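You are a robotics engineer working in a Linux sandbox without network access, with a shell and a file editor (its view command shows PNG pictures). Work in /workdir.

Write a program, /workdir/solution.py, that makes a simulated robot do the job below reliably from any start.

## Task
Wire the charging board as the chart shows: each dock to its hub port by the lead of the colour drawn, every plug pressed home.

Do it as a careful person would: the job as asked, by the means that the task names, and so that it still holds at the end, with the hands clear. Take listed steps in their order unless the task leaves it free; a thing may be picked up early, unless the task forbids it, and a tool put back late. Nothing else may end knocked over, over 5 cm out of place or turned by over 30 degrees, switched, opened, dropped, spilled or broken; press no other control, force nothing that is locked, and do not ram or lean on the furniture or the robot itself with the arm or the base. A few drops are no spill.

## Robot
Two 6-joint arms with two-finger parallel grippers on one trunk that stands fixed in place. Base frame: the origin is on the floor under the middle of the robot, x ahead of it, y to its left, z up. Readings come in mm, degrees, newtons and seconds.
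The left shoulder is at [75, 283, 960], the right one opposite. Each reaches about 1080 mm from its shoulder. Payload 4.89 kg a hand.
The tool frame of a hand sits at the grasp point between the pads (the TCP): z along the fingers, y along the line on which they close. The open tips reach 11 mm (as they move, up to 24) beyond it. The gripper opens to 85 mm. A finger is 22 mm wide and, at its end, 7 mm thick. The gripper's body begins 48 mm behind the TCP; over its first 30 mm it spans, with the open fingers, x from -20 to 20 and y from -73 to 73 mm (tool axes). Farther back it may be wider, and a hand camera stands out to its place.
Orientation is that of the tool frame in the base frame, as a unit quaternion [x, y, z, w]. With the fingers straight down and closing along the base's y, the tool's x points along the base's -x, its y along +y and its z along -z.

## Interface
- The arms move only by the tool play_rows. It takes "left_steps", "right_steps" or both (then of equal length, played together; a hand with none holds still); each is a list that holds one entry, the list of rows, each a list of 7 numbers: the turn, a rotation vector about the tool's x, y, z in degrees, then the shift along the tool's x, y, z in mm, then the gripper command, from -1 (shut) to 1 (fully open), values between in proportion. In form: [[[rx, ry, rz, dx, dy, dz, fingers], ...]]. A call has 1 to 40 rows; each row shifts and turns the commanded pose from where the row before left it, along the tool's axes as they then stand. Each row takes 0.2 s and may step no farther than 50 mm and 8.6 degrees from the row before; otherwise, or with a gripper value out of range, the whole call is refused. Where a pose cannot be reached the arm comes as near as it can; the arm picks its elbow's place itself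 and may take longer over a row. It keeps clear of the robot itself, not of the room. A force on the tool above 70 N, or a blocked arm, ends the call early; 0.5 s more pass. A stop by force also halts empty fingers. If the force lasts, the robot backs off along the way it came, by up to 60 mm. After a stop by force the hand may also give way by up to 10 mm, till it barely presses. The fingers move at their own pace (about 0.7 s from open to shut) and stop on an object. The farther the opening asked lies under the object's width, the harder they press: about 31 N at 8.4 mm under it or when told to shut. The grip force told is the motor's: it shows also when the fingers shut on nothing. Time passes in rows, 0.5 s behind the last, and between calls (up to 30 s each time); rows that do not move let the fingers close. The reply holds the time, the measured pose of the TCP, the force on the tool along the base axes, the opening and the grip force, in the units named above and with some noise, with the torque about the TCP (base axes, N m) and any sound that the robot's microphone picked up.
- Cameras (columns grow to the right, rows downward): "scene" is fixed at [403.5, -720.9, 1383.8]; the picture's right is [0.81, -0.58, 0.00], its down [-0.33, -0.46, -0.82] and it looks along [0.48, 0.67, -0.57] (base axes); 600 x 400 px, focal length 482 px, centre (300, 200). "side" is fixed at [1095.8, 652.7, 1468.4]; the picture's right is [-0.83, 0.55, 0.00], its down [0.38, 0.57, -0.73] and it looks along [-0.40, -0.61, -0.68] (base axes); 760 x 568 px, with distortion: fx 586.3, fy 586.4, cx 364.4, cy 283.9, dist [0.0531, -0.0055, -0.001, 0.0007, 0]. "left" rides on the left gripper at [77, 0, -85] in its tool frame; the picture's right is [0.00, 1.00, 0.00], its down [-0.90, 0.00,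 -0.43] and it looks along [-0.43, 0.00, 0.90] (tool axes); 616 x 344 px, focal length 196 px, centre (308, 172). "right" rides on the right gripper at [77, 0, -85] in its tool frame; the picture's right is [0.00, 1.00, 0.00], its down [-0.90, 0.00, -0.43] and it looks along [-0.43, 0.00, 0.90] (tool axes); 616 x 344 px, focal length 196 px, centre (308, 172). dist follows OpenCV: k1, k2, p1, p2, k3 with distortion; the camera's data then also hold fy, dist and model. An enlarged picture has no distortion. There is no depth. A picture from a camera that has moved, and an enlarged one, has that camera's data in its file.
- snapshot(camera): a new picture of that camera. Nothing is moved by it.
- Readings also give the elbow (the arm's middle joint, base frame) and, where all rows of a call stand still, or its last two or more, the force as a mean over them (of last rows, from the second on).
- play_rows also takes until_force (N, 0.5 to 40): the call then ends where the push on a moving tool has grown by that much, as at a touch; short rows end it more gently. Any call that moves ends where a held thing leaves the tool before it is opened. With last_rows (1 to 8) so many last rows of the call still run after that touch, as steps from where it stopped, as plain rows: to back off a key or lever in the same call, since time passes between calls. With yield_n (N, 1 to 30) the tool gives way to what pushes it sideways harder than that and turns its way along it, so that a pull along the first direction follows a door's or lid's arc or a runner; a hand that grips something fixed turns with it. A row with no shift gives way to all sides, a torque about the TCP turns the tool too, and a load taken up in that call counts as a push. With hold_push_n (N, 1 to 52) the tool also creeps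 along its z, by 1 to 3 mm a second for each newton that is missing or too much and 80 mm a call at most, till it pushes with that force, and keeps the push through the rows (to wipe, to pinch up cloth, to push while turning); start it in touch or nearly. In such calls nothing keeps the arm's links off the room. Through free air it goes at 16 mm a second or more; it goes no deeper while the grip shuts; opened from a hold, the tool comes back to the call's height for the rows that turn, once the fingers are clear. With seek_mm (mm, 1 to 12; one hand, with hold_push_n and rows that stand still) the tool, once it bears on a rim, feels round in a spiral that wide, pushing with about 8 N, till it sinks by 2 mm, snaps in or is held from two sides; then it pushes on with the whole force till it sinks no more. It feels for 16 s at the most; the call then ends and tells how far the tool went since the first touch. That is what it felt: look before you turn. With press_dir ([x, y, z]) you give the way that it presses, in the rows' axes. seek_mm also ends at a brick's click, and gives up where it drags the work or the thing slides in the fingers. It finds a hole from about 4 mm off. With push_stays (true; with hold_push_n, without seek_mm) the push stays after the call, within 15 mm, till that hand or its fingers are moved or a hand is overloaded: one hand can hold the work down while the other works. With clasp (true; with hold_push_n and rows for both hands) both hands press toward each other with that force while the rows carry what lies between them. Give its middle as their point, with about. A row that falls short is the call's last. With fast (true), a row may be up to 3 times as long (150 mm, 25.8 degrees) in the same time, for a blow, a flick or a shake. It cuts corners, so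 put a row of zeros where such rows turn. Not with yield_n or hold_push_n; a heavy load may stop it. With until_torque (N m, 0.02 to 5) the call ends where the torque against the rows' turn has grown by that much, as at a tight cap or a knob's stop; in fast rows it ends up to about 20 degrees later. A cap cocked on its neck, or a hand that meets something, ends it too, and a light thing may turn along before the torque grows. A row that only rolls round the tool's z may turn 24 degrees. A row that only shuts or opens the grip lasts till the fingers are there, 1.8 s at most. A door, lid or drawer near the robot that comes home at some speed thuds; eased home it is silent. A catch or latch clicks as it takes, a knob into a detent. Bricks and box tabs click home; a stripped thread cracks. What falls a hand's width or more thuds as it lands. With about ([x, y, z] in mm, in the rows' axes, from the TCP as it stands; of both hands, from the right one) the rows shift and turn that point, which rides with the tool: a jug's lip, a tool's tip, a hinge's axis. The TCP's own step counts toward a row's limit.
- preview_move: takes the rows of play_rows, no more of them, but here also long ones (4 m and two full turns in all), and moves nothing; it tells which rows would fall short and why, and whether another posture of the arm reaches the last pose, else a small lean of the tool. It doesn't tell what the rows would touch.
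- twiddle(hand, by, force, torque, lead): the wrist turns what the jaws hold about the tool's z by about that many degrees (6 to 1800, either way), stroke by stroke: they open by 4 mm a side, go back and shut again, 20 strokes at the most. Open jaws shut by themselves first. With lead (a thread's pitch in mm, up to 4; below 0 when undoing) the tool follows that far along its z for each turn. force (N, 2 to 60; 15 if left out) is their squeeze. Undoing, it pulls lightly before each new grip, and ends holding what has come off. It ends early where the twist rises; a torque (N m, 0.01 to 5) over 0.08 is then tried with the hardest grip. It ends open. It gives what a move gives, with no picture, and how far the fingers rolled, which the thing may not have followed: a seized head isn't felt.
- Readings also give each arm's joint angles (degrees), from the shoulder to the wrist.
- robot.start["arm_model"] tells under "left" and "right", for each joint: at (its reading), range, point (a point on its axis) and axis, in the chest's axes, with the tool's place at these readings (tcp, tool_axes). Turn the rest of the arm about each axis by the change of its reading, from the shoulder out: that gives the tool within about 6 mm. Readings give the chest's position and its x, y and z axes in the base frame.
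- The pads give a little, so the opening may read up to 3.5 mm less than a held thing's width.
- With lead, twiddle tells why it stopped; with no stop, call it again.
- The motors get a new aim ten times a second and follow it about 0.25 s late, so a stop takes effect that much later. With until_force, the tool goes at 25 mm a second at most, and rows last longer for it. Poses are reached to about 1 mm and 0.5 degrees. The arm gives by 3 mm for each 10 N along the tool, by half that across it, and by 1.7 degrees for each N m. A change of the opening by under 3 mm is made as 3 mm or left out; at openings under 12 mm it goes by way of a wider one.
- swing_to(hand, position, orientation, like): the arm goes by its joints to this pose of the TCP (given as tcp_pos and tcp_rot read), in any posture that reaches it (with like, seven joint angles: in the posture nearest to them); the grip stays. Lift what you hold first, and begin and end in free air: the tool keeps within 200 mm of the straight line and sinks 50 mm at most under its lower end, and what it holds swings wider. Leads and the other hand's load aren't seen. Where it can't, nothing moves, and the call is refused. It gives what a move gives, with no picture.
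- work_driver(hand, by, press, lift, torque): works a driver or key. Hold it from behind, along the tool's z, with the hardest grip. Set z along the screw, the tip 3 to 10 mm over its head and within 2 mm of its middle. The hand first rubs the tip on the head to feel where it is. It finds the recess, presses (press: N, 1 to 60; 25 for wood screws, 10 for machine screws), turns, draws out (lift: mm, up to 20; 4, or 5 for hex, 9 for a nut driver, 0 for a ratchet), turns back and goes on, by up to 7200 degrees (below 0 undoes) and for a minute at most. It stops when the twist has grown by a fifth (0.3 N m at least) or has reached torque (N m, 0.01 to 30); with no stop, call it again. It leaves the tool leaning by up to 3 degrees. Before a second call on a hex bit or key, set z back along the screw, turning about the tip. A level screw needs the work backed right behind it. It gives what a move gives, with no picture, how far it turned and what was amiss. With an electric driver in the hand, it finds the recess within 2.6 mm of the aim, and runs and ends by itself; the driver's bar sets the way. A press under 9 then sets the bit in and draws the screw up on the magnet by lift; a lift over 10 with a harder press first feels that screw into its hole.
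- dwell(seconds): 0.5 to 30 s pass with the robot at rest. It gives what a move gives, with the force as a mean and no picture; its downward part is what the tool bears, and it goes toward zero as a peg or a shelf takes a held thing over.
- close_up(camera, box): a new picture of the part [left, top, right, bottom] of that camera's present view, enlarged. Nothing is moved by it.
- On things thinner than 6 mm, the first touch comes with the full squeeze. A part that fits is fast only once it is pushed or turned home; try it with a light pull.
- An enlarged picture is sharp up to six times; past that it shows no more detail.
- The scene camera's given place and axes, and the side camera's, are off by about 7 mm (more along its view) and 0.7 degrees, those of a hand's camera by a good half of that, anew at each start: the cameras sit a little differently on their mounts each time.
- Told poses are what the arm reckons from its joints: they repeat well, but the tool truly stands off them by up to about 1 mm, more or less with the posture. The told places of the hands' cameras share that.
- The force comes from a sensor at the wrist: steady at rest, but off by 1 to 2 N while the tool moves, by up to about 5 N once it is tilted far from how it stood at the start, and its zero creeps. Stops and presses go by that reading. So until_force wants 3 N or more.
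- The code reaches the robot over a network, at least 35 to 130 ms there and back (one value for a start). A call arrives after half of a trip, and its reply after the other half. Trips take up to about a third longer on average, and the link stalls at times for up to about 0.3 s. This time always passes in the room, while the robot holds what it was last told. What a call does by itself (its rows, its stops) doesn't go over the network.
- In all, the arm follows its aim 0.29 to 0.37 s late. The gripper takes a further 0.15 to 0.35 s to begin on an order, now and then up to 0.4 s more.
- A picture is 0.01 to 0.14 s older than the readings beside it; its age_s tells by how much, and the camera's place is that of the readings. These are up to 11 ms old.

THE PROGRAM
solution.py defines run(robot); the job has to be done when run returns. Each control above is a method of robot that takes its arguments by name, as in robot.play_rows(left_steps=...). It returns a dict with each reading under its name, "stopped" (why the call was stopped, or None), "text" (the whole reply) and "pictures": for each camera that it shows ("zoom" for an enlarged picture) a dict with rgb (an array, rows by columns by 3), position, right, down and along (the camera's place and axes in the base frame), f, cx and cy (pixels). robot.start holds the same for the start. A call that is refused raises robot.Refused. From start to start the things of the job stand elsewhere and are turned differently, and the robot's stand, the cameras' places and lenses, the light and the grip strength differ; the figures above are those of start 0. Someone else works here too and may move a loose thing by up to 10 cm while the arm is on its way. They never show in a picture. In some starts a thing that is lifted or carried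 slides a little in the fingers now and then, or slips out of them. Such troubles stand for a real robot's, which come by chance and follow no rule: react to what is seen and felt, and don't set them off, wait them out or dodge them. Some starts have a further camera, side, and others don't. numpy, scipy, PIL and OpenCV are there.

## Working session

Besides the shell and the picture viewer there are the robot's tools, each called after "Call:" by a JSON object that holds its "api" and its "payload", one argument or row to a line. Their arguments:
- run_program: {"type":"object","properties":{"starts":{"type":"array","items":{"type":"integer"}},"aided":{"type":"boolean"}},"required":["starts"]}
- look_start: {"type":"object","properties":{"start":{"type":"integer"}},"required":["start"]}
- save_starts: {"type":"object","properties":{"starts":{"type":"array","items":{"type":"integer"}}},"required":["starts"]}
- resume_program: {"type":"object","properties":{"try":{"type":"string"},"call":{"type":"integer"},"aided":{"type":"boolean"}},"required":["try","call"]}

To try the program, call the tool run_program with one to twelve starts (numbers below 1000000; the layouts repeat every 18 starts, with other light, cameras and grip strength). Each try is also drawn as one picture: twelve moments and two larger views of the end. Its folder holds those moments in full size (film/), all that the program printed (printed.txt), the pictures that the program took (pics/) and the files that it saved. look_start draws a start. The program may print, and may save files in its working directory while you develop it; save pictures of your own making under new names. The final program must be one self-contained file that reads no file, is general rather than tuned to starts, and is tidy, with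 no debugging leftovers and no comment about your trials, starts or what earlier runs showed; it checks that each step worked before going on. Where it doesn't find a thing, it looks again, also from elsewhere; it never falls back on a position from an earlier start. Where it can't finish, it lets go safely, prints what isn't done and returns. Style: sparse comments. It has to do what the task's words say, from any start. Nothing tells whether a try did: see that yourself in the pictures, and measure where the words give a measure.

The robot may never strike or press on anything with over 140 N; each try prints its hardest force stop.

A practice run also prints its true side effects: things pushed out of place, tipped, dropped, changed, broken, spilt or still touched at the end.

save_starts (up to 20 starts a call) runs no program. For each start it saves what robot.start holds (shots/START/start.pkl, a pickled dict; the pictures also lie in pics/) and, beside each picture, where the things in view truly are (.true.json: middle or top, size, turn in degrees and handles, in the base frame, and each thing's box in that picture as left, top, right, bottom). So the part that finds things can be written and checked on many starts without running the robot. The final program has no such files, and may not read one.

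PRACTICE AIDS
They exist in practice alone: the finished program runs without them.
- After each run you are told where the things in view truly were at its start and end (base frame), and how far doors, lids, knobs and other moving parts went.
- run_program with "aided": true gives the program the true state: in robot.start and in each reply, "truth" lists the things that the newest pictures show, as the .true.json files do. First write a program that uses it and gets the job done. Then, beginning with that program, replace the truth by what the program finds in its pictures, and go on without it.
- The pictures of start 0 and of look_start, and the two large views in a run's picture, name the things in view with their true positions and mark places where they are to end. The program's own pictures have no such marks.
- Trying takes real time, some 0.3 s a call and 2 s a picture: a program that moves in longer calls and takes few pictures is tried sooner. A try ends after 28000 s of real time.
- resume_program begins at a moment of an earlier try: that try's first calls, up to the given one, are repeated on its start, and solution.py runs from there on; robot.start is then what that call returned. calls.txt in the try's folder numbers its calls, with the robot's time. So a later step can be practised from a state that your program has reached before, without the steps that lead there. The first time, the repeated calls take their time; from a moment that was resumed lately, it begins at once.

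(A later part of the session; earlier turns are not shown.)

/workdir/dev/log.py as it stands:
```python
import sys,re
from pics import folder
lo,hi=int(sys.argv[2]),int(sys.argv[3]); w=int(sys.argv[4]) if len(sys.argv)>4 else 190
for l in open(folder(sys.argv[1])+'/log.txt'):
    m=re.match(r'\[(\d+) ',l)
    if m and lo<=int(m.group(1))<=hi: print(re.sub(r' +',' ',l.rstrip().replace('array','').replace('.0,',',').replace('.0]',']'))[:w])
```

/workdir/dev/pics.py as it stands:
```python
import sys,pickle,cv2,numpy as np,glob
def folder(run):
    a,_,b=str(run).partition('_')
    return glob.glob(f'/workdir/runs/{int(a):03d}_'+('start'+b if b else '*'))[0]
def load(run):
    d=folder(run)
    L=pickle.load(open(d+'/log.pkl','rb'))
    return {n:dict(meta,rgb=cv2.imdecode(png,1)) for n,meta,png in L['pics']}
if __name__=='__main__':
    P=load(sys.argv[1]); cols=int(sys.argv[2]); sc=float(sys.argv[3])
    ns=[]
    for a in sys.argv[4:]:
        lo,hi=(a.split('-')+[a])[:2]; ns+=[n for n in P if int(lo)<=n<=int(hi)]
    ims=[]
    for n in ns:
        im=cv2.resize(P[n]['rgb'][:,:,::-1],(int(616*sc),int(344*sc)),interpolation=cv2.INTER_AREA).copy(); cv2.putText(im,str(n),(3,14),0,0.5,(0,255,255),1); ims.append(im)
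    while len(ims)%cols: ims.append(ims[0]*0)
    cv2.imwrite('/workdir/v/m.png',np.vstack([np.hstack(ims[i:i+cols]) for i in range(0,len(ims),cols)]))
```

```bash
cd /workdir && python dev/log.py 30_50 95 320 190 | grep -v "socket \[" | cut -c1-190
```

```text
[95 229s] ~ heard: snap
[95 229s] push 22 True nudge 0 tool [714.7 2.1 813.7] err [1.84 0.42 0. ] F [1, -0.8, 0.2] tip [ 0.15 0.04 -8.92]
[97 232s] == plug_in left orange
[97 232s] stance left cost 9 yaw 0 watch [68. 50. -0.]
[100 235s] fit 2 orange 17 moved [ 1.66 -0.19 0.69 -0.01 1.09 0.02] score 0.73 cov 1.00 [611.44 91.63 815.83] tilt 1.1 []
[100 235s] left open 16.8 38.6 grip [-3.68 0.52 26. ] slant 34.1 over -5.4 fit 11
[103 239s] push 11 True nudge [-0.46 0.21 0. ] tool [596.1 89.2 820.2] err [-0.15 0.94 0. ] F [1.1, 0.7, 0.3] tip [ 0.36 -0.01 -4.08]
[104 241s] ~ heard: snap
[104 241s] push 22 True nudge 0 tool [596.2 89.4 814.9] err [-0.05 1.14 0. ] F [2.1, 0.4, 3.1] tip [ 0.72 0.29 -9.27]
[106 244s] == pick_up green
[111 252s] find_plugs [(11, ([511.09, 392.29, 744.97]), 17, ([-0.04, 0.08]), 0.89, 1.0), (17, ([479.36, 383.8 , 744.93]), 19, ([-0. , 0.04]), 0.83, 1.0)] []
[111 252s] pick dock cost 16.1 slant 42 open 18.9 width 11 roll -0.00 tool [ 99.2 -45.46 0.36]
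[113 257s] fit 1 green 11 moved [-0.26 -0.17 -0. 0.01 -0.01 -0.47] score 0.95 cov 1.00
[115 260s] push 4 False nudge [ 1.8 -0.76 -0. ] tool [507.8 408.7 765.4] err [-2.52 1.01 2.96] F [3.6, -1.2, 1.2]
[117 261s] fit 1 green 11 moved [ 0.67 -0.77 0. -0.01 0.04 0.2 ] score 0.73 cov 1.00
[117 261s] left open 11.1 39.0 grip [-2.37 0.77 26.59] slant 42.4 over -4.9 fit 11
[118 264s] == take_hanging left green
[123 281s] find_plugs [(17, ([625.11, -19.9 , 976.47]), -157, ([-1. , 0.05]), 0.78, 0.9)] []
[123 281s] options [(27, 17, 0, [113, 33, 3]), (57, 17, 0.5, [113, 34, 1]), (87, 17, 1, [113, 35, 0])]
[126 286s] fit 1 green 17 moved [-0.01 0.3 -2.29 0.61 0.15 0.3 ] score 1.00 cov 1.00
[129 290s] fit 1 green 17 moved [ 0. 0.41 -0.27 0. 0.09 -0.03] score 0.83 cov 1.00
[129 290s] right open 16.8 38.6 grip [ 4.19 -0.41 17.49] slant 34.8 over -2.8 fit 11
[129 290s] == plug_in left green
[130 304s] stance left cost 10 yaw -90 watch [-10. 50. -0.]
[133 322s] fit 2 green 11 moved [ 2.39 1.46 0.61 0. -3.46 -0.09] score 0.74 cov 1.00 [712.32 171.7 816.4 ] tilt 3.6 []
[133 322s] left open 10.7 38.8 grip [-0.31 -0.7 27.95] slant 45.8 over -6.6 fit 11
[136 326s] push 11 True nudge [ 0.03 0.01 -0. ] tool [715.3 190.4 819.5] err [-0.43 1.38 0. ] F [4, -1.5, 1] tip [ 0.27 0.25 -4.51]
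[137 328s] ~ heard: snap
[137 328s] push 22 True nudge 0 tool [715.4 190.1 815.1] err [-0.33 1.08 0. ] F [3.9, -1.9, 2.2] tip [ 0.18 -0.12 -8.87]
[139 331s] == plug_in right green
[139 331s] stance right cost 17 yaw 0 watch [-68. 50. 0.]
[142 335s] fit 2 green 17 moved [-0.2 -0.7 0.4 -0.01 -0.6 0.07] score 0.70 cov 0.99 [615.97 176.26 818.55] tilt 0.5 []
[142 335s] right open 16.8 38.9 grip [ 4.41 0.3 17.1 ] slant 35.4 over -2.6 fit 11
[145 339s] push 11 True nudge [-0.18 0.72 0. ] tool [608.7 174.2 818.1] err [1.71 1.52 0. ] F [0.1, 0.6, -1.6] tip [ 0.42 -0.03 -4.03]
[146 341s] ~ heard: snap
[146 341s] push 22 True nudge 0 tool [608.3 174.1 813.3] err [1.31 1.42 0. ] F [0.7, 0.6, 0.1] tip [ 0.26 0.03 -8.79]
[148 344s] == pick_up red
[153 352s] find_plugs [(17, ([ 544.22, -202.62, 745.25]), 151, ([-0. , 0.04]), 0.94, 1.0), (13, ([ 581. , -223.05, 744.76]), 150, ([-0.01, -0.09]), 0.93, 1.0), (17, ([ 544.52, -201.49, 781.3
[153 352s] pick hub cost 33.1 slant 35 open 28.9 width 17 roll -0.00 tool [-119.06 -54.76 0. ]
[155 359s] fit 1 red 17 moved [-0. 0.02 -0.01 0.01 -0.01 0.01] score 0.91 cov 1.00
[157 362s] push 4 False nudge [ 0.61 -1.57 -0. ] tool [ 535.9 -218.8 762.6] err [-0.32 0.85 1.51] F [-0.4, -0.6, 0.4]
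[159 363s] fit 1 red 17 moved [-0.43 0.05 -0. -0. 0.01 0.01] score 0.78 cov 1.00
[159 363s] right open 16.8 38.9 grip [-4.06 -0.05 24.81] slant 35.4 over -3.9 fit 11
[160 366s] == take_hanging right red
[165 383s] find_plugs [(13, ([637.67, 1.92, 983.33]), -165, ([-1. , -0.03]), 0.99, 0.9)] []
[165 383s] options [(21, 8, 0, [15, 37, 0]), (50, 13, 0, [-75, 35, 2]), (51, 8, 0.5, [15, 36, 0]), (80, 13, 0.5, [-75, 35, 1])]
[168 387s] fit 1 red 8 moved [-0.01 -0.19 -1.11 -0.35 0.12 -0.17] score 0.96 cov 1.00
[171 390s] fit 1 red 8 moved [ 0.01 -0.82 0.47 0. 0.02 0.04] score 0.95 cov 1.00
[171 390s] left open 8.8 38.9 grip [ 2.91 0.82 19.14] slant 34.9 over -2.4 fit 11
[171 390s] == plug_in left red
[172 404s] stance left cost 12 yaw -90 watch [10. 50. 0.]
[175 423s] fit 2 red 8 moved [ 1.17 1.68 -0.35 -0.01 -0.46 0.02] score 0.89 cov 1.00 [712. 249.08 815.71] tilt 0.9 []
[175 423s] left open 8.4 38.7 grip [ 3.3 -0.86 20.3 ] slant 35.4 over -3.5 fit 11
[178 427s] push 11 True nudge [ 0.04 -0.3 -0. ] tool [715.1 258.9 817. ] err [-1.44 0.21 0. ] F [2.8, -1.2, -1.1] tip [-0.16 0.12 -3.25]
[179 429s] ~ heard: snap
[179 429s] push 22 True nudge 0 tool [715.3 259.2 813.1] err [-1.24 0.51 0. ] F [1.7, -1.9, 4.2] tip [ 0.09 0.24 -7.11]
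[181 432s] == plug_in right red
[181 432s] stance right cost 67 yaw 0 watch [-68. 50. 0.]
[184 436s] fit 2 red 17 moved [-0.31 -0.16 -1.36 -0. -4.17 -0.07] score 0.78 cov 1.00 [617.8 134.18 819.8 ] tilt 4.3 []
[184 436s] right open 16.8 38.5 grip [-5.35 0.11 25.34] slant 39.6 over -2.6 fit 11
[187 439s] push 11 True nudge [ 0.24 -0.12 0. ] tool [594. 132. 818.8] err [0.57 1.3 0. ] F [1.2, 0.5, 0.1] tip [-0.54 -0.34 -3.1 ]
[188 441s] push 22 True nudge 0 tool [593.9 132.1 818.5] err [0.47 1.4 0. ] F [-0.1, 0.1, 1.7] tip [-0.47 -0.5 -3.31]
[189 441s] fit 1 red 17 moved [-5.62 -0.37 -0.76 1.05 -3.46 -0.44] score 0.83 cov 0.98
[189 441s] proud red [ 0. 42. 0.] [5.65 0.41]
[192 443s] fit 2 red 17 moved [-0.29 -0.43 -0.01 -0. -0.38 0.05] score 0.75 cov 1.00 [616.29 134.42 819.78] tilt 0.6 []
[192 443s] right open 16.8 38.7 grip [-5.54 0.54 25.12] slant 39.9 over -2.2 fit 11
[195 447s] push 11 True nudge [ 0.24 -0.15 0. ] tool [594.4 132.2 821.5] err [1.39 2.34 0. ] F [-0.8, 0.3, 1.2] tip [0.13 0. 0.1 ]
[195 447s] == seek right red
[196 456s] felt stopped in row 2 (right hand): it sank and bears again, or is held from two sides; the commanded pose is now the measured one
[196 456s] sought 4 tip [ 1.08 0.53 -4.08]
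[197 459s] ~ heard: snap
[197 459s] push 22 True nudge 0 tool [594.9 133.2 812.7] err [0.1 0.1 0. ] F [2.2, 1.4, 1] tip [ 1.48 0.53 -8.21]
[199 462s] == pick_up purple
[210 480s] find_plugs [] []
[212 482s] find_plugs [] []
[214 484s] find_plugs [] []
[216 487s] find_plugs [] []
[216 487s] == pinch_cord purple
[218 493s] pinch [550.93 -0.78 754.09] tool [550.93 -0.78 775.74] [96. -0. 0.]
[221 499s] push 4 False nudge [ 1.37 -0.71 0. ] tool [550.7 -0.8 770.5] err [-1.61 0.7 -2.24] F [0.9, -0.4, 1]
[224 503s] !! setback the fingers have missed the purple cord
[224 503s] == pick_up purple
[230 512s] find_plugs [(17, ([586.78, 128.96, 792.05]), 172, ([ 0.01, -0.52]), 0.85, 0.82)] []
[230 512s] pick hub cost 46.8 slant 35 open 29.3 width 17 roll -0.52 tool [-98.07 -55.46 0. ]
[232 519s] fit 1 purple 17 moved [ 0.18 0.29 0. 0.02 -0.02 -0.45] score 0.96 cov 1.00
[234 521s] push 4 True nudge [0.97 0.85 0. ] tool [583.8 111.5 818.9] err [-1.07 -0.73 0. ] F [-0.5, 0.8, 3.4]
[235 523s] push 5 True nudge 0 tool [584. 111.5 817.7] err [-0.87 -0.73 0. ] F [-0.3, 1.2, 4]
[236 524s] !! setback the fingers have met something
[236 524s] == pick_up purple
[239 533s] == pinch_cord purple
[241 534s] pinch [523.05 28.58 741.69] tool [523.05 28.58 763.34] [36. -0. 0.]
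[244 542s] push 4 True nudge [ 1.57 -1.12 0. ] tool [523.9 28.8 764.4] err [-0.72 1.33 0. ] F [0.8, -0.4, 1.4]
[247 546s] !! setback the fingers have missed the purple cord
[247 546s] == pick_up purple
[252 554s] find_plugs [(17, ([588.2 , 126.76, 788.25]), 163, ([-0.02, 0.05]), 0.76, 0.61), (13, ([622.52, 115.1 , 787.61]), 133, ([-0.01, 0.06]), 0.68, 0.52)] []
[252 554s] pick hub cost 51.0 slant 42 open 22.9 width 17 roll 0.00 tool [-106.9 -46.98 0. ]
[254 561s] fit 1 purple 17 moved [ 0.09 0.34 -0. -0. -0.01 -0.4 ] score 0.93 cov 1.00
[256 564s] push 4 True nudge [ 1.09 -0.24 -0. ] tool [583.7 111. 810.5] err [-0.33 0.19 0. ] F [-1.8, 0, 2.8]
[258 566s] fit 1 purple 17 moved [-0.73 0.82 -0. 0. 0.02 -0.12] score 0.87 cov 1.00
[258 566s] left open 16.8 38.3 grip [-4. -0.82 25.76] slant 41.7 over -3.3 fit 11
[259 568s] == take_hanging left purple
[264 588s] find_plugs [(13, ([633.74, -7.61, 984.47]), -10, ([-1., 0.]), 0.92, 1.0)] []
[264 588s] options [(19, 8, 0, [-10, 35, -2]), (49, 8, 0.5, [-10, 35, -1]), (50, 13, 0, [80, 33, -0]), (79, 8, 1, [-10, 35, 0])]
[267 592s] fit 1 purple 8 moved [-0.03 -1.21 -2.47 0.53 0.07 -0.43] score 0.94 cov 1.00
[270 595s] fit 1 purple 8 moved [-0.05 -0.12 -2.45 0. -0.1 -0.01] score 0.81 cov 1.00
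[270 595s] right open 8.8 38.4 grip [ 2.25 0.12 21.9 ] slant 35.5 over -4.2 fit 11
[270 595s] == plug_in right purple
[271 609s] stance right cost 10 yaw 90 watch [10. 50. 0.]
[274 624s] fit 2 purple 8 moved [ 1.47 0.04 -1.73 -0.01 1.23 0.16] score 0.78 cov 0.89 [714.86 -67. 817.39] tilt 1.3 []
[274 624s] right open 8.4 38.9 grip [ 1.69 0.07 24.11] slant 34.2 over -5.8 fit 11
[277 628s] push 11 True nudge [ 0.4 0.09 -0. ] tool [714.7 -82.4 820.4] err [-0.51 1.27 0. ] F [0.5, -1.7, -1] tip [-0.17 -0.12 -3.11]
[278 630s] ~ heard: snap
[278 630s] push 22 True nudge 0 tool [714.9 -82.6 816.4] err [-0.31 1.07 0. ] F [1.8, -1, 0.4] tip [-0.08 -0.32 -7.11]
[280 633s] == plug_in left purple
[280 633s] stance left cost 74 yaw 0 watch [68. 50. -0.]
[283 637s] fit 2 purple 17 moved [ 0.93 -0.84 -1.32 0.01 -0.35 -0.01] score 0.83 cov 1.00 [614.36 47.83 817.01] tilt 0.5 []
[283 637s] left open 16.8 38.8 grip [-4.37 0.02 27.34] slant 42.0 over -4.2 fit 11
[286 641s] push 11 True nudge [-0.15 -0.25 0. ] tool [591.3 47.3 817.1] err [-0.55 -1.11 0. ] F [2.7, -0.2, 1.6] tip [-0.25 -0.65 -4.99]
[287 643s] ~ heard: snap
[287 643s] push 22 True nudge 0 tool [591.2 47.7 812.4] err [-0.65 -0.71 0. ] F [1.8, -0.1, 4.5] tip [ 0.07 -0.4 -9.46]
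[289 646s] == inspect
[291 650s] fit 1 red 13 moved [ 0.29 0.2 -0.1 -0.14 -0.55 -0.36] score 0.87 cov 1.00
[291 650s] proud red [101. 160. 0.] [-0.29 0.36]
[291 650s] fit 1 green 11 moved [ 0.6 -0.41 -0.08 0.61 -0.35 0.03] score 0.61 cov 0.92
[291 650s] proud green [101. 80. 0.] [-0.6 0.04]
[293 652s] fit 1 red 17 moved [-1. -0.34 -0.2 -0.46 -0.97 1.7 ] score 0.90 cov 1.00
[293 652s] proud red [ 0. 42. 0.] [1.01 1.69]
[293 652s] fit 1 green 17 moved [ 0.32 0.03 -0.03 -0.22 -0.16 -0.16] score 0.91 cov 1.00
[293 652s] proud green [ 0. 84. 0.] [-0.32 0.16]
[293 652s] fit 1 orange 17 moved [-0.19 0.34 0.05 -0.13 0.24 0.17] score 0.89 cov 1.00
[293 652s] proud orange [0. 0. 0.] [0.19 0.17]
[293 652s] fit 1 purple 17 moved [-0.02 0.4 -0.12 0.03 -0.62 -0.69] score 0.86 cov 1.00
[293 652s] proud purple [ 0. -42. 0.] [0.02 0.69]
[295 655s] fit 1 blue 17 moved [-0.03 -0.08 -0.15 0.3 -0.71 0.47] score 0.90 cov 1.00
[295 655s] proud blue [ 0. -84. 0.] [0.04 0.47]
[297 657s] fit 1 orange 11 moved [ 0.16 0.4 -0.13 -0.37 -0.64 -0.33] score 0.51 cov 1.00
[297 657s] proud orange [101. -80. 0.] [-0.15 0.33]
[297 657s] fit 1 blue 13 moved [ 0.24 -0.14 0.08 0.17 0.42 0.3 ] score 0.22 cov 0.81
[297 657s] proud blue [101. 0. 0.] None
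[297 657s] fit 1 purple 13 moved [ 0.77 -0.06 -0.05 0.11 -0.27 0.26] score 0.74 cov 1.00
[297 657s] proud purple [ 101. -160. 0.] [-0.77 0.26]
[299 661s] fit 1 blue 13 moved [ 0.12 0.13 -0. 0.09 0.04 0.15] score 0.48 cov 0.88
[299 661s] proud blue [101. 0. 0.] [-0.12 0.15]
[299 661s] inspected [('red', 'home', 'home'), ('orange', 'home', 'home'), ('green', 'home', 'home'), ('blue', 'home', 'home'), ('purple', 'home', 'home')]
[301 664s] END pics 101 cpu 40
```

```bash
cd /workdir && for d in runs/030_*; do echo $d; grep -a "proud" $d/log.txt | sed 's/.*proud //; s/\[[^]]*\]//' | tr -s ' ' | tr '\n' ';'; echo; grep -a "sought\|felt" $d/log.txt | cut -c1-140; grep -a "stance" $d/log.txt | awk '{printf "%s/%s ", $6,$8}'; echo; done
```

```text
runs/030_start34
red [0.51 0.24];green [0.34 0.08];red [-0. 0.1];green [-0.22 0.2 ];orange [0.09 0.37];purple [0.19 0.43];blue [-0.16 0.62];orange [-0.17 1.48];blue [-0.33 0.92];purple [-0.68 0. ];
0/0 0/0 22/90 9/0 10/-90 16/0 10/-90 64/0 10/90 79/0 
runs/030_start35
red [0.25 0.04];green [0.09 0.66];red [0.43 0.35];green [0.32 0.19];orange [0.36 0.18];purple [0.28 0.22];blue [-0.2 0.56];orange [-0.11 1.32];blue [-0.18 0.38];purple [-0.26 0.08];
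[53 129s]    felt stopped in row 2 (left hand): it sank and bears again, or is held from two sides; the commanded pose is now the measured o
[53 129s]   sought 3 tip [-0.3   0.72 -2.68]
[222 522s]    felt stopped in row 2 (right hand): it sank and bears again, or is held from two sides; the commanded pose is now the measured
[222 522s]   sought 3 tip [ 0.29 -0.74 -2.61]
0/0 0/0 23/90 9/0 10/-90 13/0 12/-90 64/0 12/90 79/0 
runs/030_start44
red [-1.33 0.05];green [-1.29 0.18];red [-1.19 0.16];green [-1.49 0.21];orange [-1.29 0.06];purple [-1.26 1.03];blue [0.06 0.09];orange [-0.58 0.77];blue [-0.66 0.01];purple [-0.59 0.01];
[137 340s]    felt stopped in row 2 (left hand): it sank and bears again, or is held from two sides; the commanded pose is now the measured 
[137 340s]   sought 3 tip [ 0.68  2.38 -6.18]
0/0 0/0 21/0 2/0 10/-90 33/0 29/0 44/0 107/90 81/0 
runs/030_start47
red [-0.55 0.47];green [-0.86 0.43];red [-0.61 0.36];green [-0.21 0.25];orange [-0.81 0.73];purple [-0.66 0.54];blue [-0.44 0.3 ];orange [-0.53 0.04];blue [-0.69 0.43];purple [-1.1 0.15];
[53 151s]   sought 3 tip [-0.22 -0.02 -3.65]
[105 284s]    felt stopped in row 2 (right hand): it sank and bears again, or is held from two sides; the commanded pose is now the measured
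[105 284s]   sought 3 tip [-0.31  0.27 -4.69]
0/0 0/0 85/0 17/0 10/-90 15/0 10/-90 64/0 10/90 78/0 
runs/030_start49
red [-0.1 0.05];green [-0.44 0.08];red [0.07 0.31];green [-0.22 0.2 ];orange [0.41 0.15];purple [0.06 0.19];blue [-0.08 0.63];orange [0.16 0.72];blue [0.07 0.71];purple [-0.34 0.09];
0/0 0/0 20/90 10/0 10/-90 18/0 10/-90 65/0 10/90 80/0 
runs/030_start50
red [5.65 0.41];red [-0.29 0.36];green [-0.6 0.04];red [1.01 1.69];green [-0.32 0.16];orange [0.19 0.17];purple [0.02 0.69];blue [0.04 0.47];orange [-0.15 0.33];blue None;purple [-0.77 0.26];blue [-0.12 0.15];
[196 456s]    felt stopped in row 2 (right hand): it sank and bears again, or is held from two sides; the commanded pose is now the measured
[196 456s]   sought 4 tip [ 1.08  0.53 -4.08]
0/0 0/0 21/90 9/0 10/-90 17/0 12/-90 67/0 10/90 74/0 
```

```bash
cd /workdir && python dev/pics.py 30_50 3 1 22 109-123 207-216
```

```text
(no output)
```

View /workdir/v/m.png

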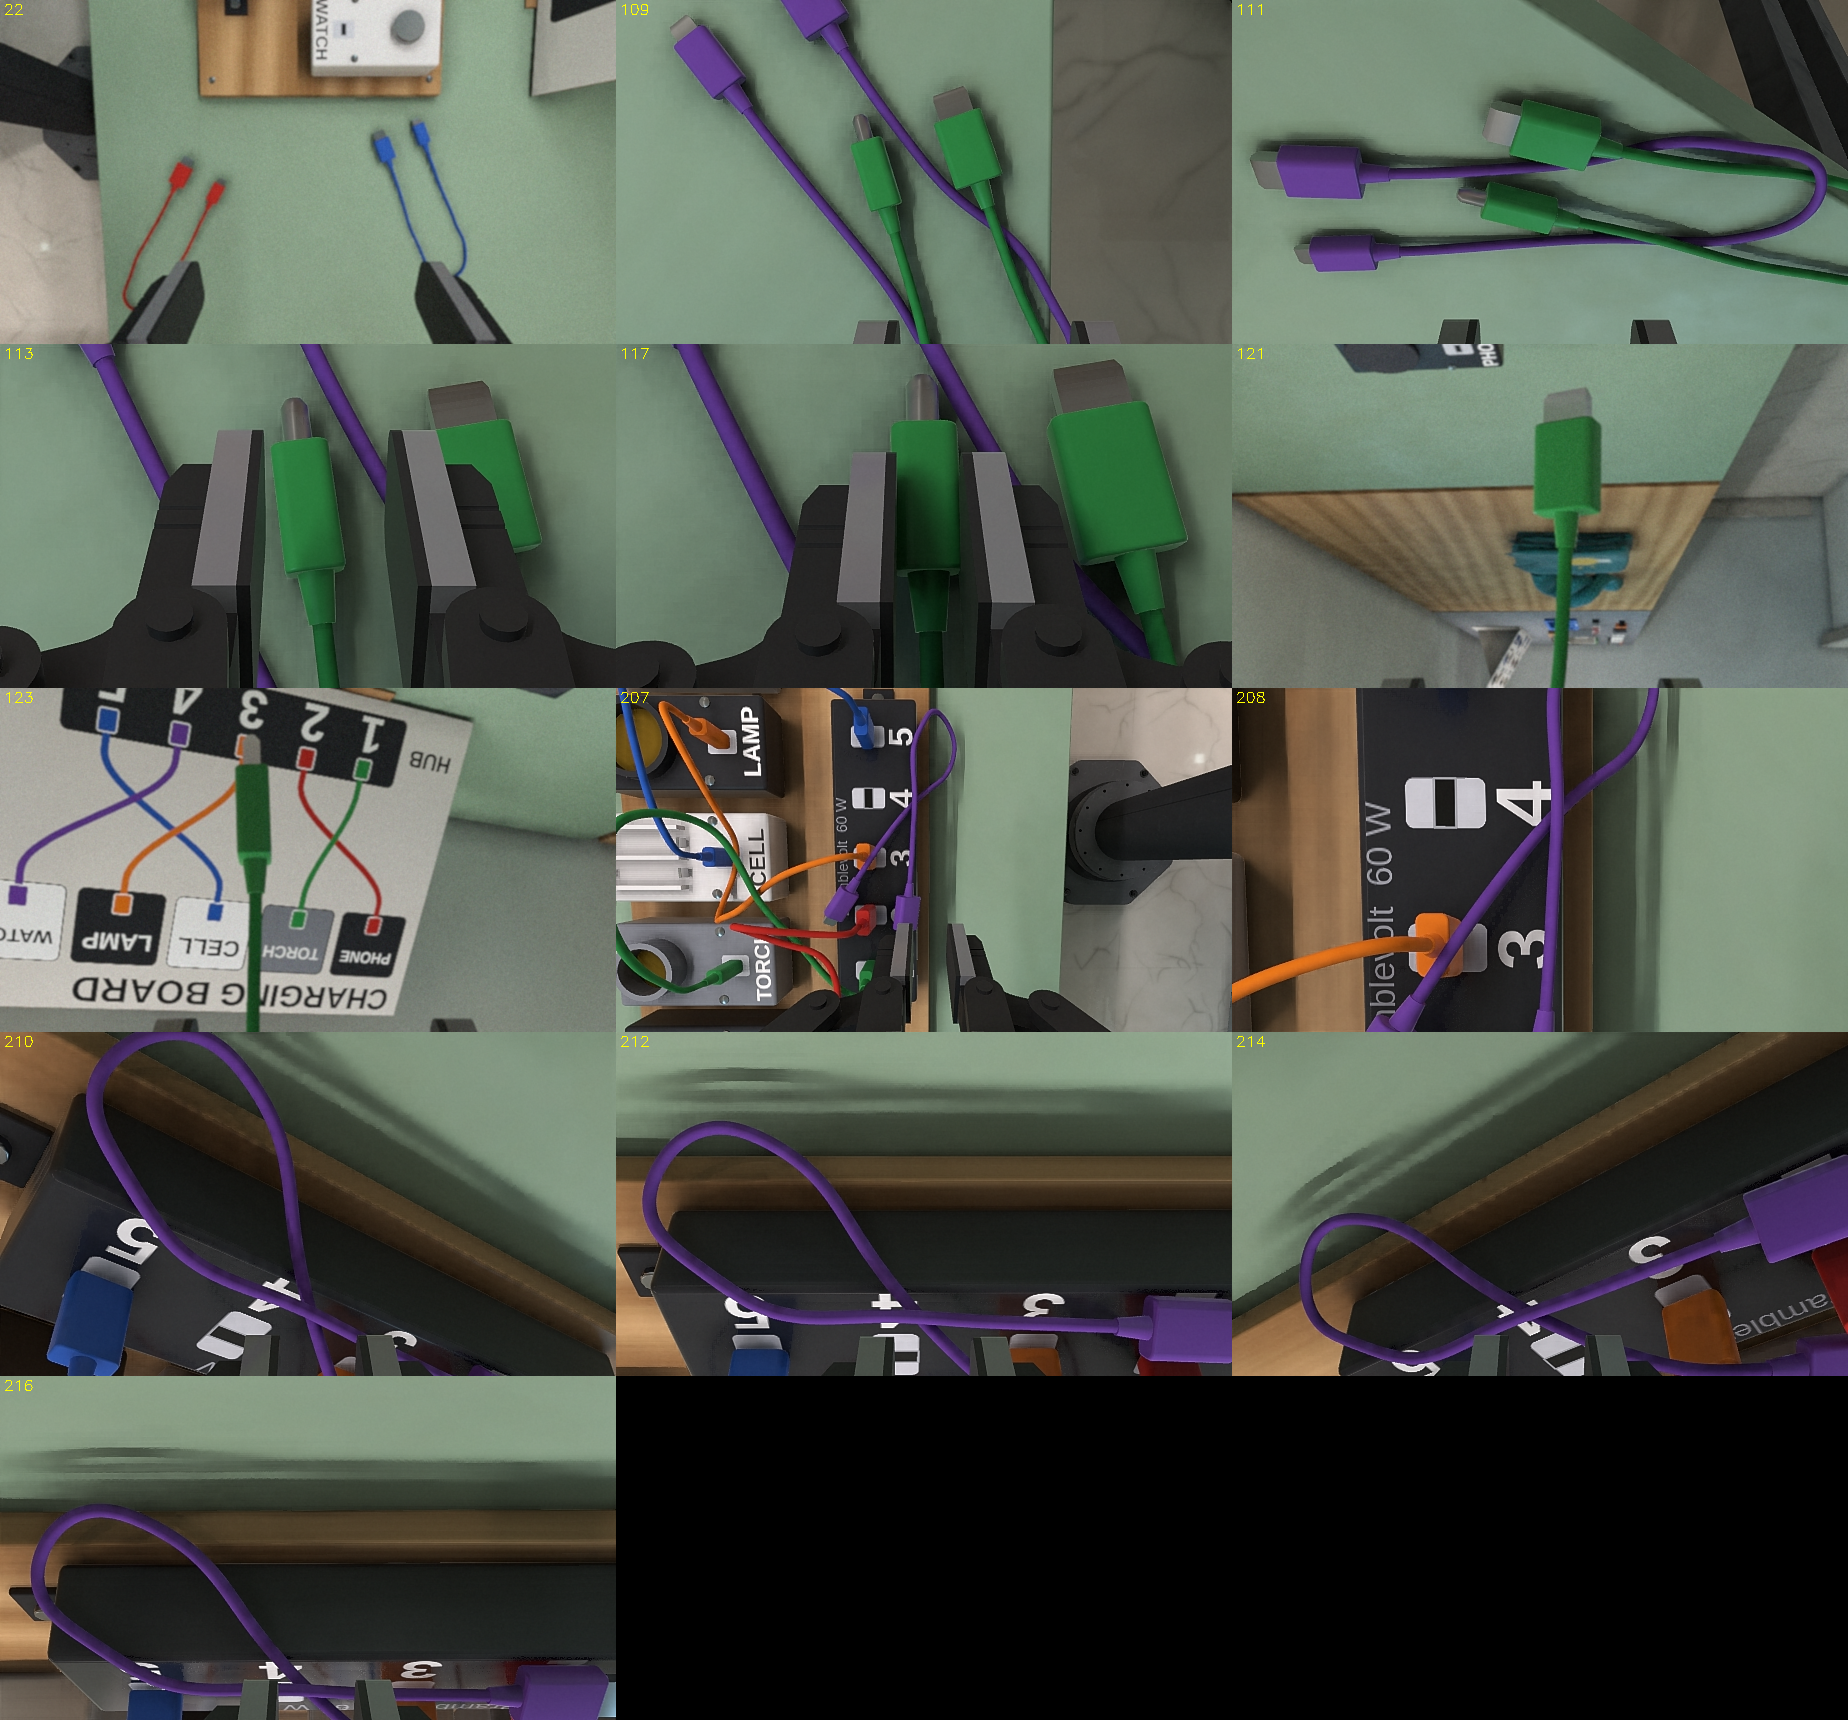

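```bash
cd /workdir && python dev/log.py 30_44 100 240 200 | grep -v "socket \[\|heard" | grep "==\|pick\|options\|stance\|open\|sought\|push 11\|find_pl" | cut -c1-200; python dev/log.py 30_47 48 56 200;  python dev/log.py 30_35 48 56 200; python dev/log.py 30_35 218 224 200
```

```text
[100 237s] left open 16.8 27.5 grip [-3.87 -0.65 23.92] slant 40.7 over -2.2 fit 11
[103 241s] push 11 True nudge [ 0.41 -0. 0. ] tool [643.8 124.1 815.8] err [-0.09 0.52 0. ] F [1.5, -2.9, 0] tip [ 0.31 0.2 -4.39]
[106 246s] == pick_up red
[111 255s] find_plugs [(13, ([ 700.14, -230.81, 744.27]), 179, ([-0. , -0.07]), 0.9, 1.0), (17, ([ 658.3 , -227.08, 744.83]), -180, ([0.01, 0.05]), 0.86, 1.0)] []
[111 255s] pick hub cost 18.0 slant 35 open 28.9 width 17 roll -0.00 tool [-90.01 -55.41 0. ]
[117 264s] right open 16.8 27.3 grip [-4.72 -0.6 25.43] slant 35.4 over -4.1 fit 11
[118 267s] == take_hanging right red
[123 284s] find_plugs [(13, ([686.62, 1.03, 982.41]), -164, ([-1. , -0.03]), 0.94, 0.94)] []
[123 284s] options [(20, 8, 0, [16, 37, 0]), (50, 8, 0.5, [16, 36, 0]), (50, 13, 0, [-74, 35, 2]), (80, 8, 1, [16, 35, 0])]
[129 291s] left open 8.4 28.4 grip [ 2.81 -0.76 19.97] slant 35.2 over -3.0 fit 11
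[129 291s] == plug_in left red
[130 306s] stance left cost 10 yaw -90 watch [-10. 50. -0.]
[133 325s] left open 8.4 27.9 grip [ 2.81 -0.76 19.97] slant 35.2 over -3.0 fit 00
[133 325s] left open 8.4 27.9 grip [ 2.69 -0.85 19.97] slant 35.2 over -2.9 fit 11
[136 329s] push 11 True nudge [ 0.18 -0.35 -0. ] tool [764.2 208.3 819.5] err [-0.56 0.65 0. ] F [1.2, -2, 2.2] tip [-0.06 -0.2 -0.16]
[136 329s] == seek left red
[137 340s] sought 3 tip [ 0.68 2.38 -6.18]
[140 344s] == plug_in right red
[140 344s] stance right cost 33 yaw 0 watch [-68. 50. 0.]
[143 348s] right open 16.8 27.5 grip [-5.03 0.37 25.27] slant 38.8 over -2.9 fit 11
[146 352s] push 11 True nudge [0.07 0.59 0. ] tool [644.5 81.7 817.2] err [-0.59 -0.14 0. ] F [0.2, 1, -1.7] tip [ 0.43 0.24 -4.05]
[149 357s] == pick_up purple
[154 366s] find_plugs [(13, ([761.17, 303.64, 743.46]), -13, ([-0.01, 0.08]), 0.86, 1.0), (17, ([717.31, 330.47, 744.36]), -12, ([ 0.01, -0.07]), 0.85, 1.0)] []
[154 366s] pick hub cost 22.7 slant 35 open 28.9 width 17 roll -0.00 tool [ 78.38 -55.74 -0. ]
[160 376s] left open 17.1 28.2 grip [-4.74 0.74 25.67] slant 34.9 over -4.4 fit 11
[161 378s] == take_hanging left purple
[166 395s] find_plugs [(13, ([695.87, -1.27, 989.23]), -25, ([-1. , 0.04]), 0.93, 1.0)] []
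[166 395s] options [(30, 13, 0, [65, 34, -3]), (31, 8, 0, [-25, 38, -1]), (60, 13, 0.5, [65, 34, -1]), (61, 8, 0.5, [-25, 36, -1])]
[172 402s] right open 13.2 28.2 grip [ 5.46 0.2 22.28] slant 35.5 over -6.4 fit 11
[172 402s] == plug_in right purple
[173 417s] stance right cost 29 yaw 0 watch [-80. 30. 0.]
[176 428s] right open 13.2 27.6 grip [ 5.46 0.2 22.28] slant 35.5 over -6.4 fit 00
[176 428s] right open 13.2 27.6 grip [ 6.27 0.2 22.49] slant 35.8 over -7.0 fit 11
[179 432s] push 11 True nudge [ 0.4 -0.27 -0. ] tool [ 756.2 -120.3 821.3] err [-0.25 0.44 0. ] F [-0.7, 0.9, -2.7] tip [-0.28 0.18 -2.47]
[182 438s] == plug_in left purple
[182 438s] stance left cost 44 yaw 0 watch [68. 50. -0.]
[185 443s] left open 16.8 27.8 grip [-3.24 -0.61 24.3 ] slant 38.7 over -3.3 fit 11
[188 447s] push 11 True nudge [ 0.19 0.55 -0. ] tool [644.1 -1.9 816.6] err [ 0.36 -0.39 0. ] F [1.6, -2.4, -1] tip [-0.47 0. -5.12]
[191 452s] == pick_up orange
[196 459s] find_plugs [(17, ([829.25, 319.22, 744.33]), 31, ([ 0.01, -0.01]), 0.95, 1.0), (11, ([857.46, 324.39, 744.38]), 21, ([0. , 0.02]), 0.89, 1.0)] []
[196 459s] pick hub cost 74.2 slant 35 open 28.9 width 17 roll -0.00 tool [121.42 -55.52 0. ]
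[202 469s] left open 17.1 27.9 grip [-4.48 1.32 26.25] slant 34.9 over -5.0 fit 11
[203 472s] == take_hanging left orange
[208 489s] find_plugs [(11, ([696.45, -3.81, 988.99]), -16, ([-1. , 0.05]), 0.92, 1.0)] []
[208 489s] options [(108, 11, 0, [74, 33, -3]), (118, 10, 0, [-16, 38, -2]), (138, 11, 0.5, [74, 34, -1]), (148, 10, 0.5, [-16, 36, -1])]
[214 496s] right open 10.9 27.9 grip [ 4.06 0.15 19.73] slant 35.0 over -4.5 fit 11
[214 496s] == plug_in right orange
[215 511s] stance right cost 107 yaw 90 watch [10. 50. 0.]
[218 526s] right open 10.9 27.8 grip [ 4.84 0.11 18.98] slant 36.0 over -4.3 fit 11
[221 530s] push 11 True nudge [-0.75 0.34 -0. ] tool [765.2 -47.2 817.9] err [-0.07 1.19 0. ] F [-0.3, 0.5, 0.6] tip [ 0.02 0.79 -5.2 ]
[224 535s] == plug_in left orange
[224 535s] stance left cost 81 yaw 0 watch [68. 50. -0.]
[227 538s] left open 16.8 27.6 grip [-2.84 -0.69 26.08] slant 36.1 over -5.5 fit 11
[230 542s] push 11 True nudge [-0.01 0.32 -0. ] tool [645. 40.2 818.9] err [0.07 0.32 0. ] F [0.9, -2.5, -0.7] tip [ 0.42 0.14 -5.24]
[233 547s] == inspect
[48 130s] socket [101. 0. 0.] off [0.82 0.13 0. ] score 0.98
[49 130s] socket [101. 0. 0.] off [0.56 0.83 0. ] score 0.99
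[49 130s] fit 2 blue 13 moved [ 0.4 0.26 1.07 0. -1.12 -0.06] score 0.58 cov 1.00 [ 812.18 -112.73 816.62] tilt 1.4 []
[49 130s] left open 12.7 42.1 grip [ 6.52 -1.45 19.15] slant 35.9 over -4.4 fit 11
[52 133s] push 11 True nudge [ 0.3 0.22 -0. ] tool [ 808.1 -109.8 821.3] err [-2.16 -1.49 0. ] F [-0.4, 0.9, 0.5] tip [-0.33 0.26 0.54]
[52 133s] == seek left blue
[53 151s] sought 3 tip [-0.22 -0.02 -3.65]
[54 152s] ~ heard: snap
[54 152s] push 22 True nudge 0 tool [ 807.3 -111. 813.6] err [-0.1 0.4 0. ] F [0.5, 0, 1.7] tip [-0.18 0.45 -7.02]
[56 155s] == plug_in right blue
[56 155s] stance right cost 0 yaw 0 watch [-68. 50. 0.]
[48 118s] socket [101. 0. 0.] off [0.38 0.08 0. ] score 0.98
[49 118s] socket [101. 0. 0.] off [0.53 1.59 0. ] score 0.98
[49 118s] fit 2 blue 13 moved [-0.17 0.55 0.58 0. -0.01 -0.1 ] score 0.68 cov 0.99 [664.77 -13.38 817.64] tilt 0.2 []
[49 118s] left open 12.8 26.9 grip [ 5.89 -0.64 19.65] slant 35.2 over -4.5 fit 11
[52 122s] push 11 True nudge [-0.41 0.61 -0. ] tool [658.5 -10.8 819.5] err [-0.13 -2.73 0. ] F [0.6, 0.1, 1.1] tip [-0.22 -0.59 -1.02]
[52 122s] == seek left blue
[53 129s] felt stopped in row 2 (left hand): it sank and bears again, or is held from two sides; the commanded pose is now the measured one
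[53 129s] sought 3 tip [-0.3 0.72 -2.68]
[54 131s] ~ heard: snap
[54 131s] push 22 True nudge 0 tool [657.8 -9.4 813.3] err [ 0. -0.7 0. ] F [1.7, -0.9, 1.5] tip [ 0.03 0.17 -7.02]
[56 133s] == plug_in right blue
[56 133s] stance right cost 0 yaw 0 watch [-68. 50. 0.]
[218 510s] socket [ 101. -160. 0.] off [ 0.29 -0.24 0. ] score 0.97
[218 510s] fit 2 purple 8 moved [ 0.84 -0.56 -1.79 -0. 0.2 0.07] score 0.78 cov 0.81 [ 664.53 -167.2 819.39] tilt 0.9 []
[218 510s] right open 8.4 26.9 grip [ 2.68 0.39 23.94] slant 35.6 over -6.1 fit 11
[221 514s] push 11 True nudge [-0.28 -0.24 -0. ] tool [ 664.9 -180.4 822.2] err [0.67 0.03 0. ] F [0.1, 0.3, 0.4] tip [ 0.14 0.39 -1.19]
[221 514s] == seek right purple
[222 522s] felt stopped in row 2 (right hand): it sank and bears again, or is held from two sides; the commanded pose is now the measured one
[222 522s] sought 3 tip [ 0.29 -0.74 -2.61]
[223 524s] ~ heard: snap
[223 524s] push 22 True nudge 0 tool [ 665.6 -181.6 815.8] err [0.2 0.5 0. ] F [-1.1, 1.2, 0.7] tip [ 0.44 -0.17 -7.39]
```

```bash
cd /workdir && ls && ls dev && wc -l dev/p*.py && cat dev/build.sh
```

```text
dev
pics
runs
shots
solution.py
start0
v
_resume.py
boards.pkl
build.sh
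e1.py
e2.py
e3.py
e4.py
e40.py
e5.py
e6.py
ed.py
h.py
hsv.pkl
kin.py
lib0.py
log.py
mont.py
old25
old_p1.txt
old_p2.txt
old_p3.txt
p1_base.py
p2_cell.py
p3_job.py
p9_debug.py
pics.py
resume.py
sum.sh
t1.py
t10.py
t11.py
t12.py
t13.py
t2.py
t20.py
t21.py
t22.py
t23.py
t24.py
t25.py
t26.py
t27.py
t3.py
t30.py
t31.py
t32.py
t33.py
t34.py
t35.py
t4.py
t40.py
t5.py
t6.py
t7.py
t8.py
t9.py
x0.pkl
x1.py
x2.py
x3.py
x4.py
x_common.py
x_film.py
x_prev.py
x_regrip.py
x_seek.py
  514 dev/p1_base.py
  283 dev/p2_cell.py
  749 dev/p3_job.py
  143 dev/p9_debug.py
   18 dev/pics.py
 1707 total
#!/bin/sh
cd /workdir
if [ "$1" = clean ]; then cat dev/p1_base.py dev/p2_cell.py dev/p3_job.py > solution.py
else cat dev/p1_base.py dev/p2_cell.py dev/p3_job.py dev/p9_debug.py $@ > solution.py; fi
python -c "import ast;ast.parse(open('solution.py').read())"
```

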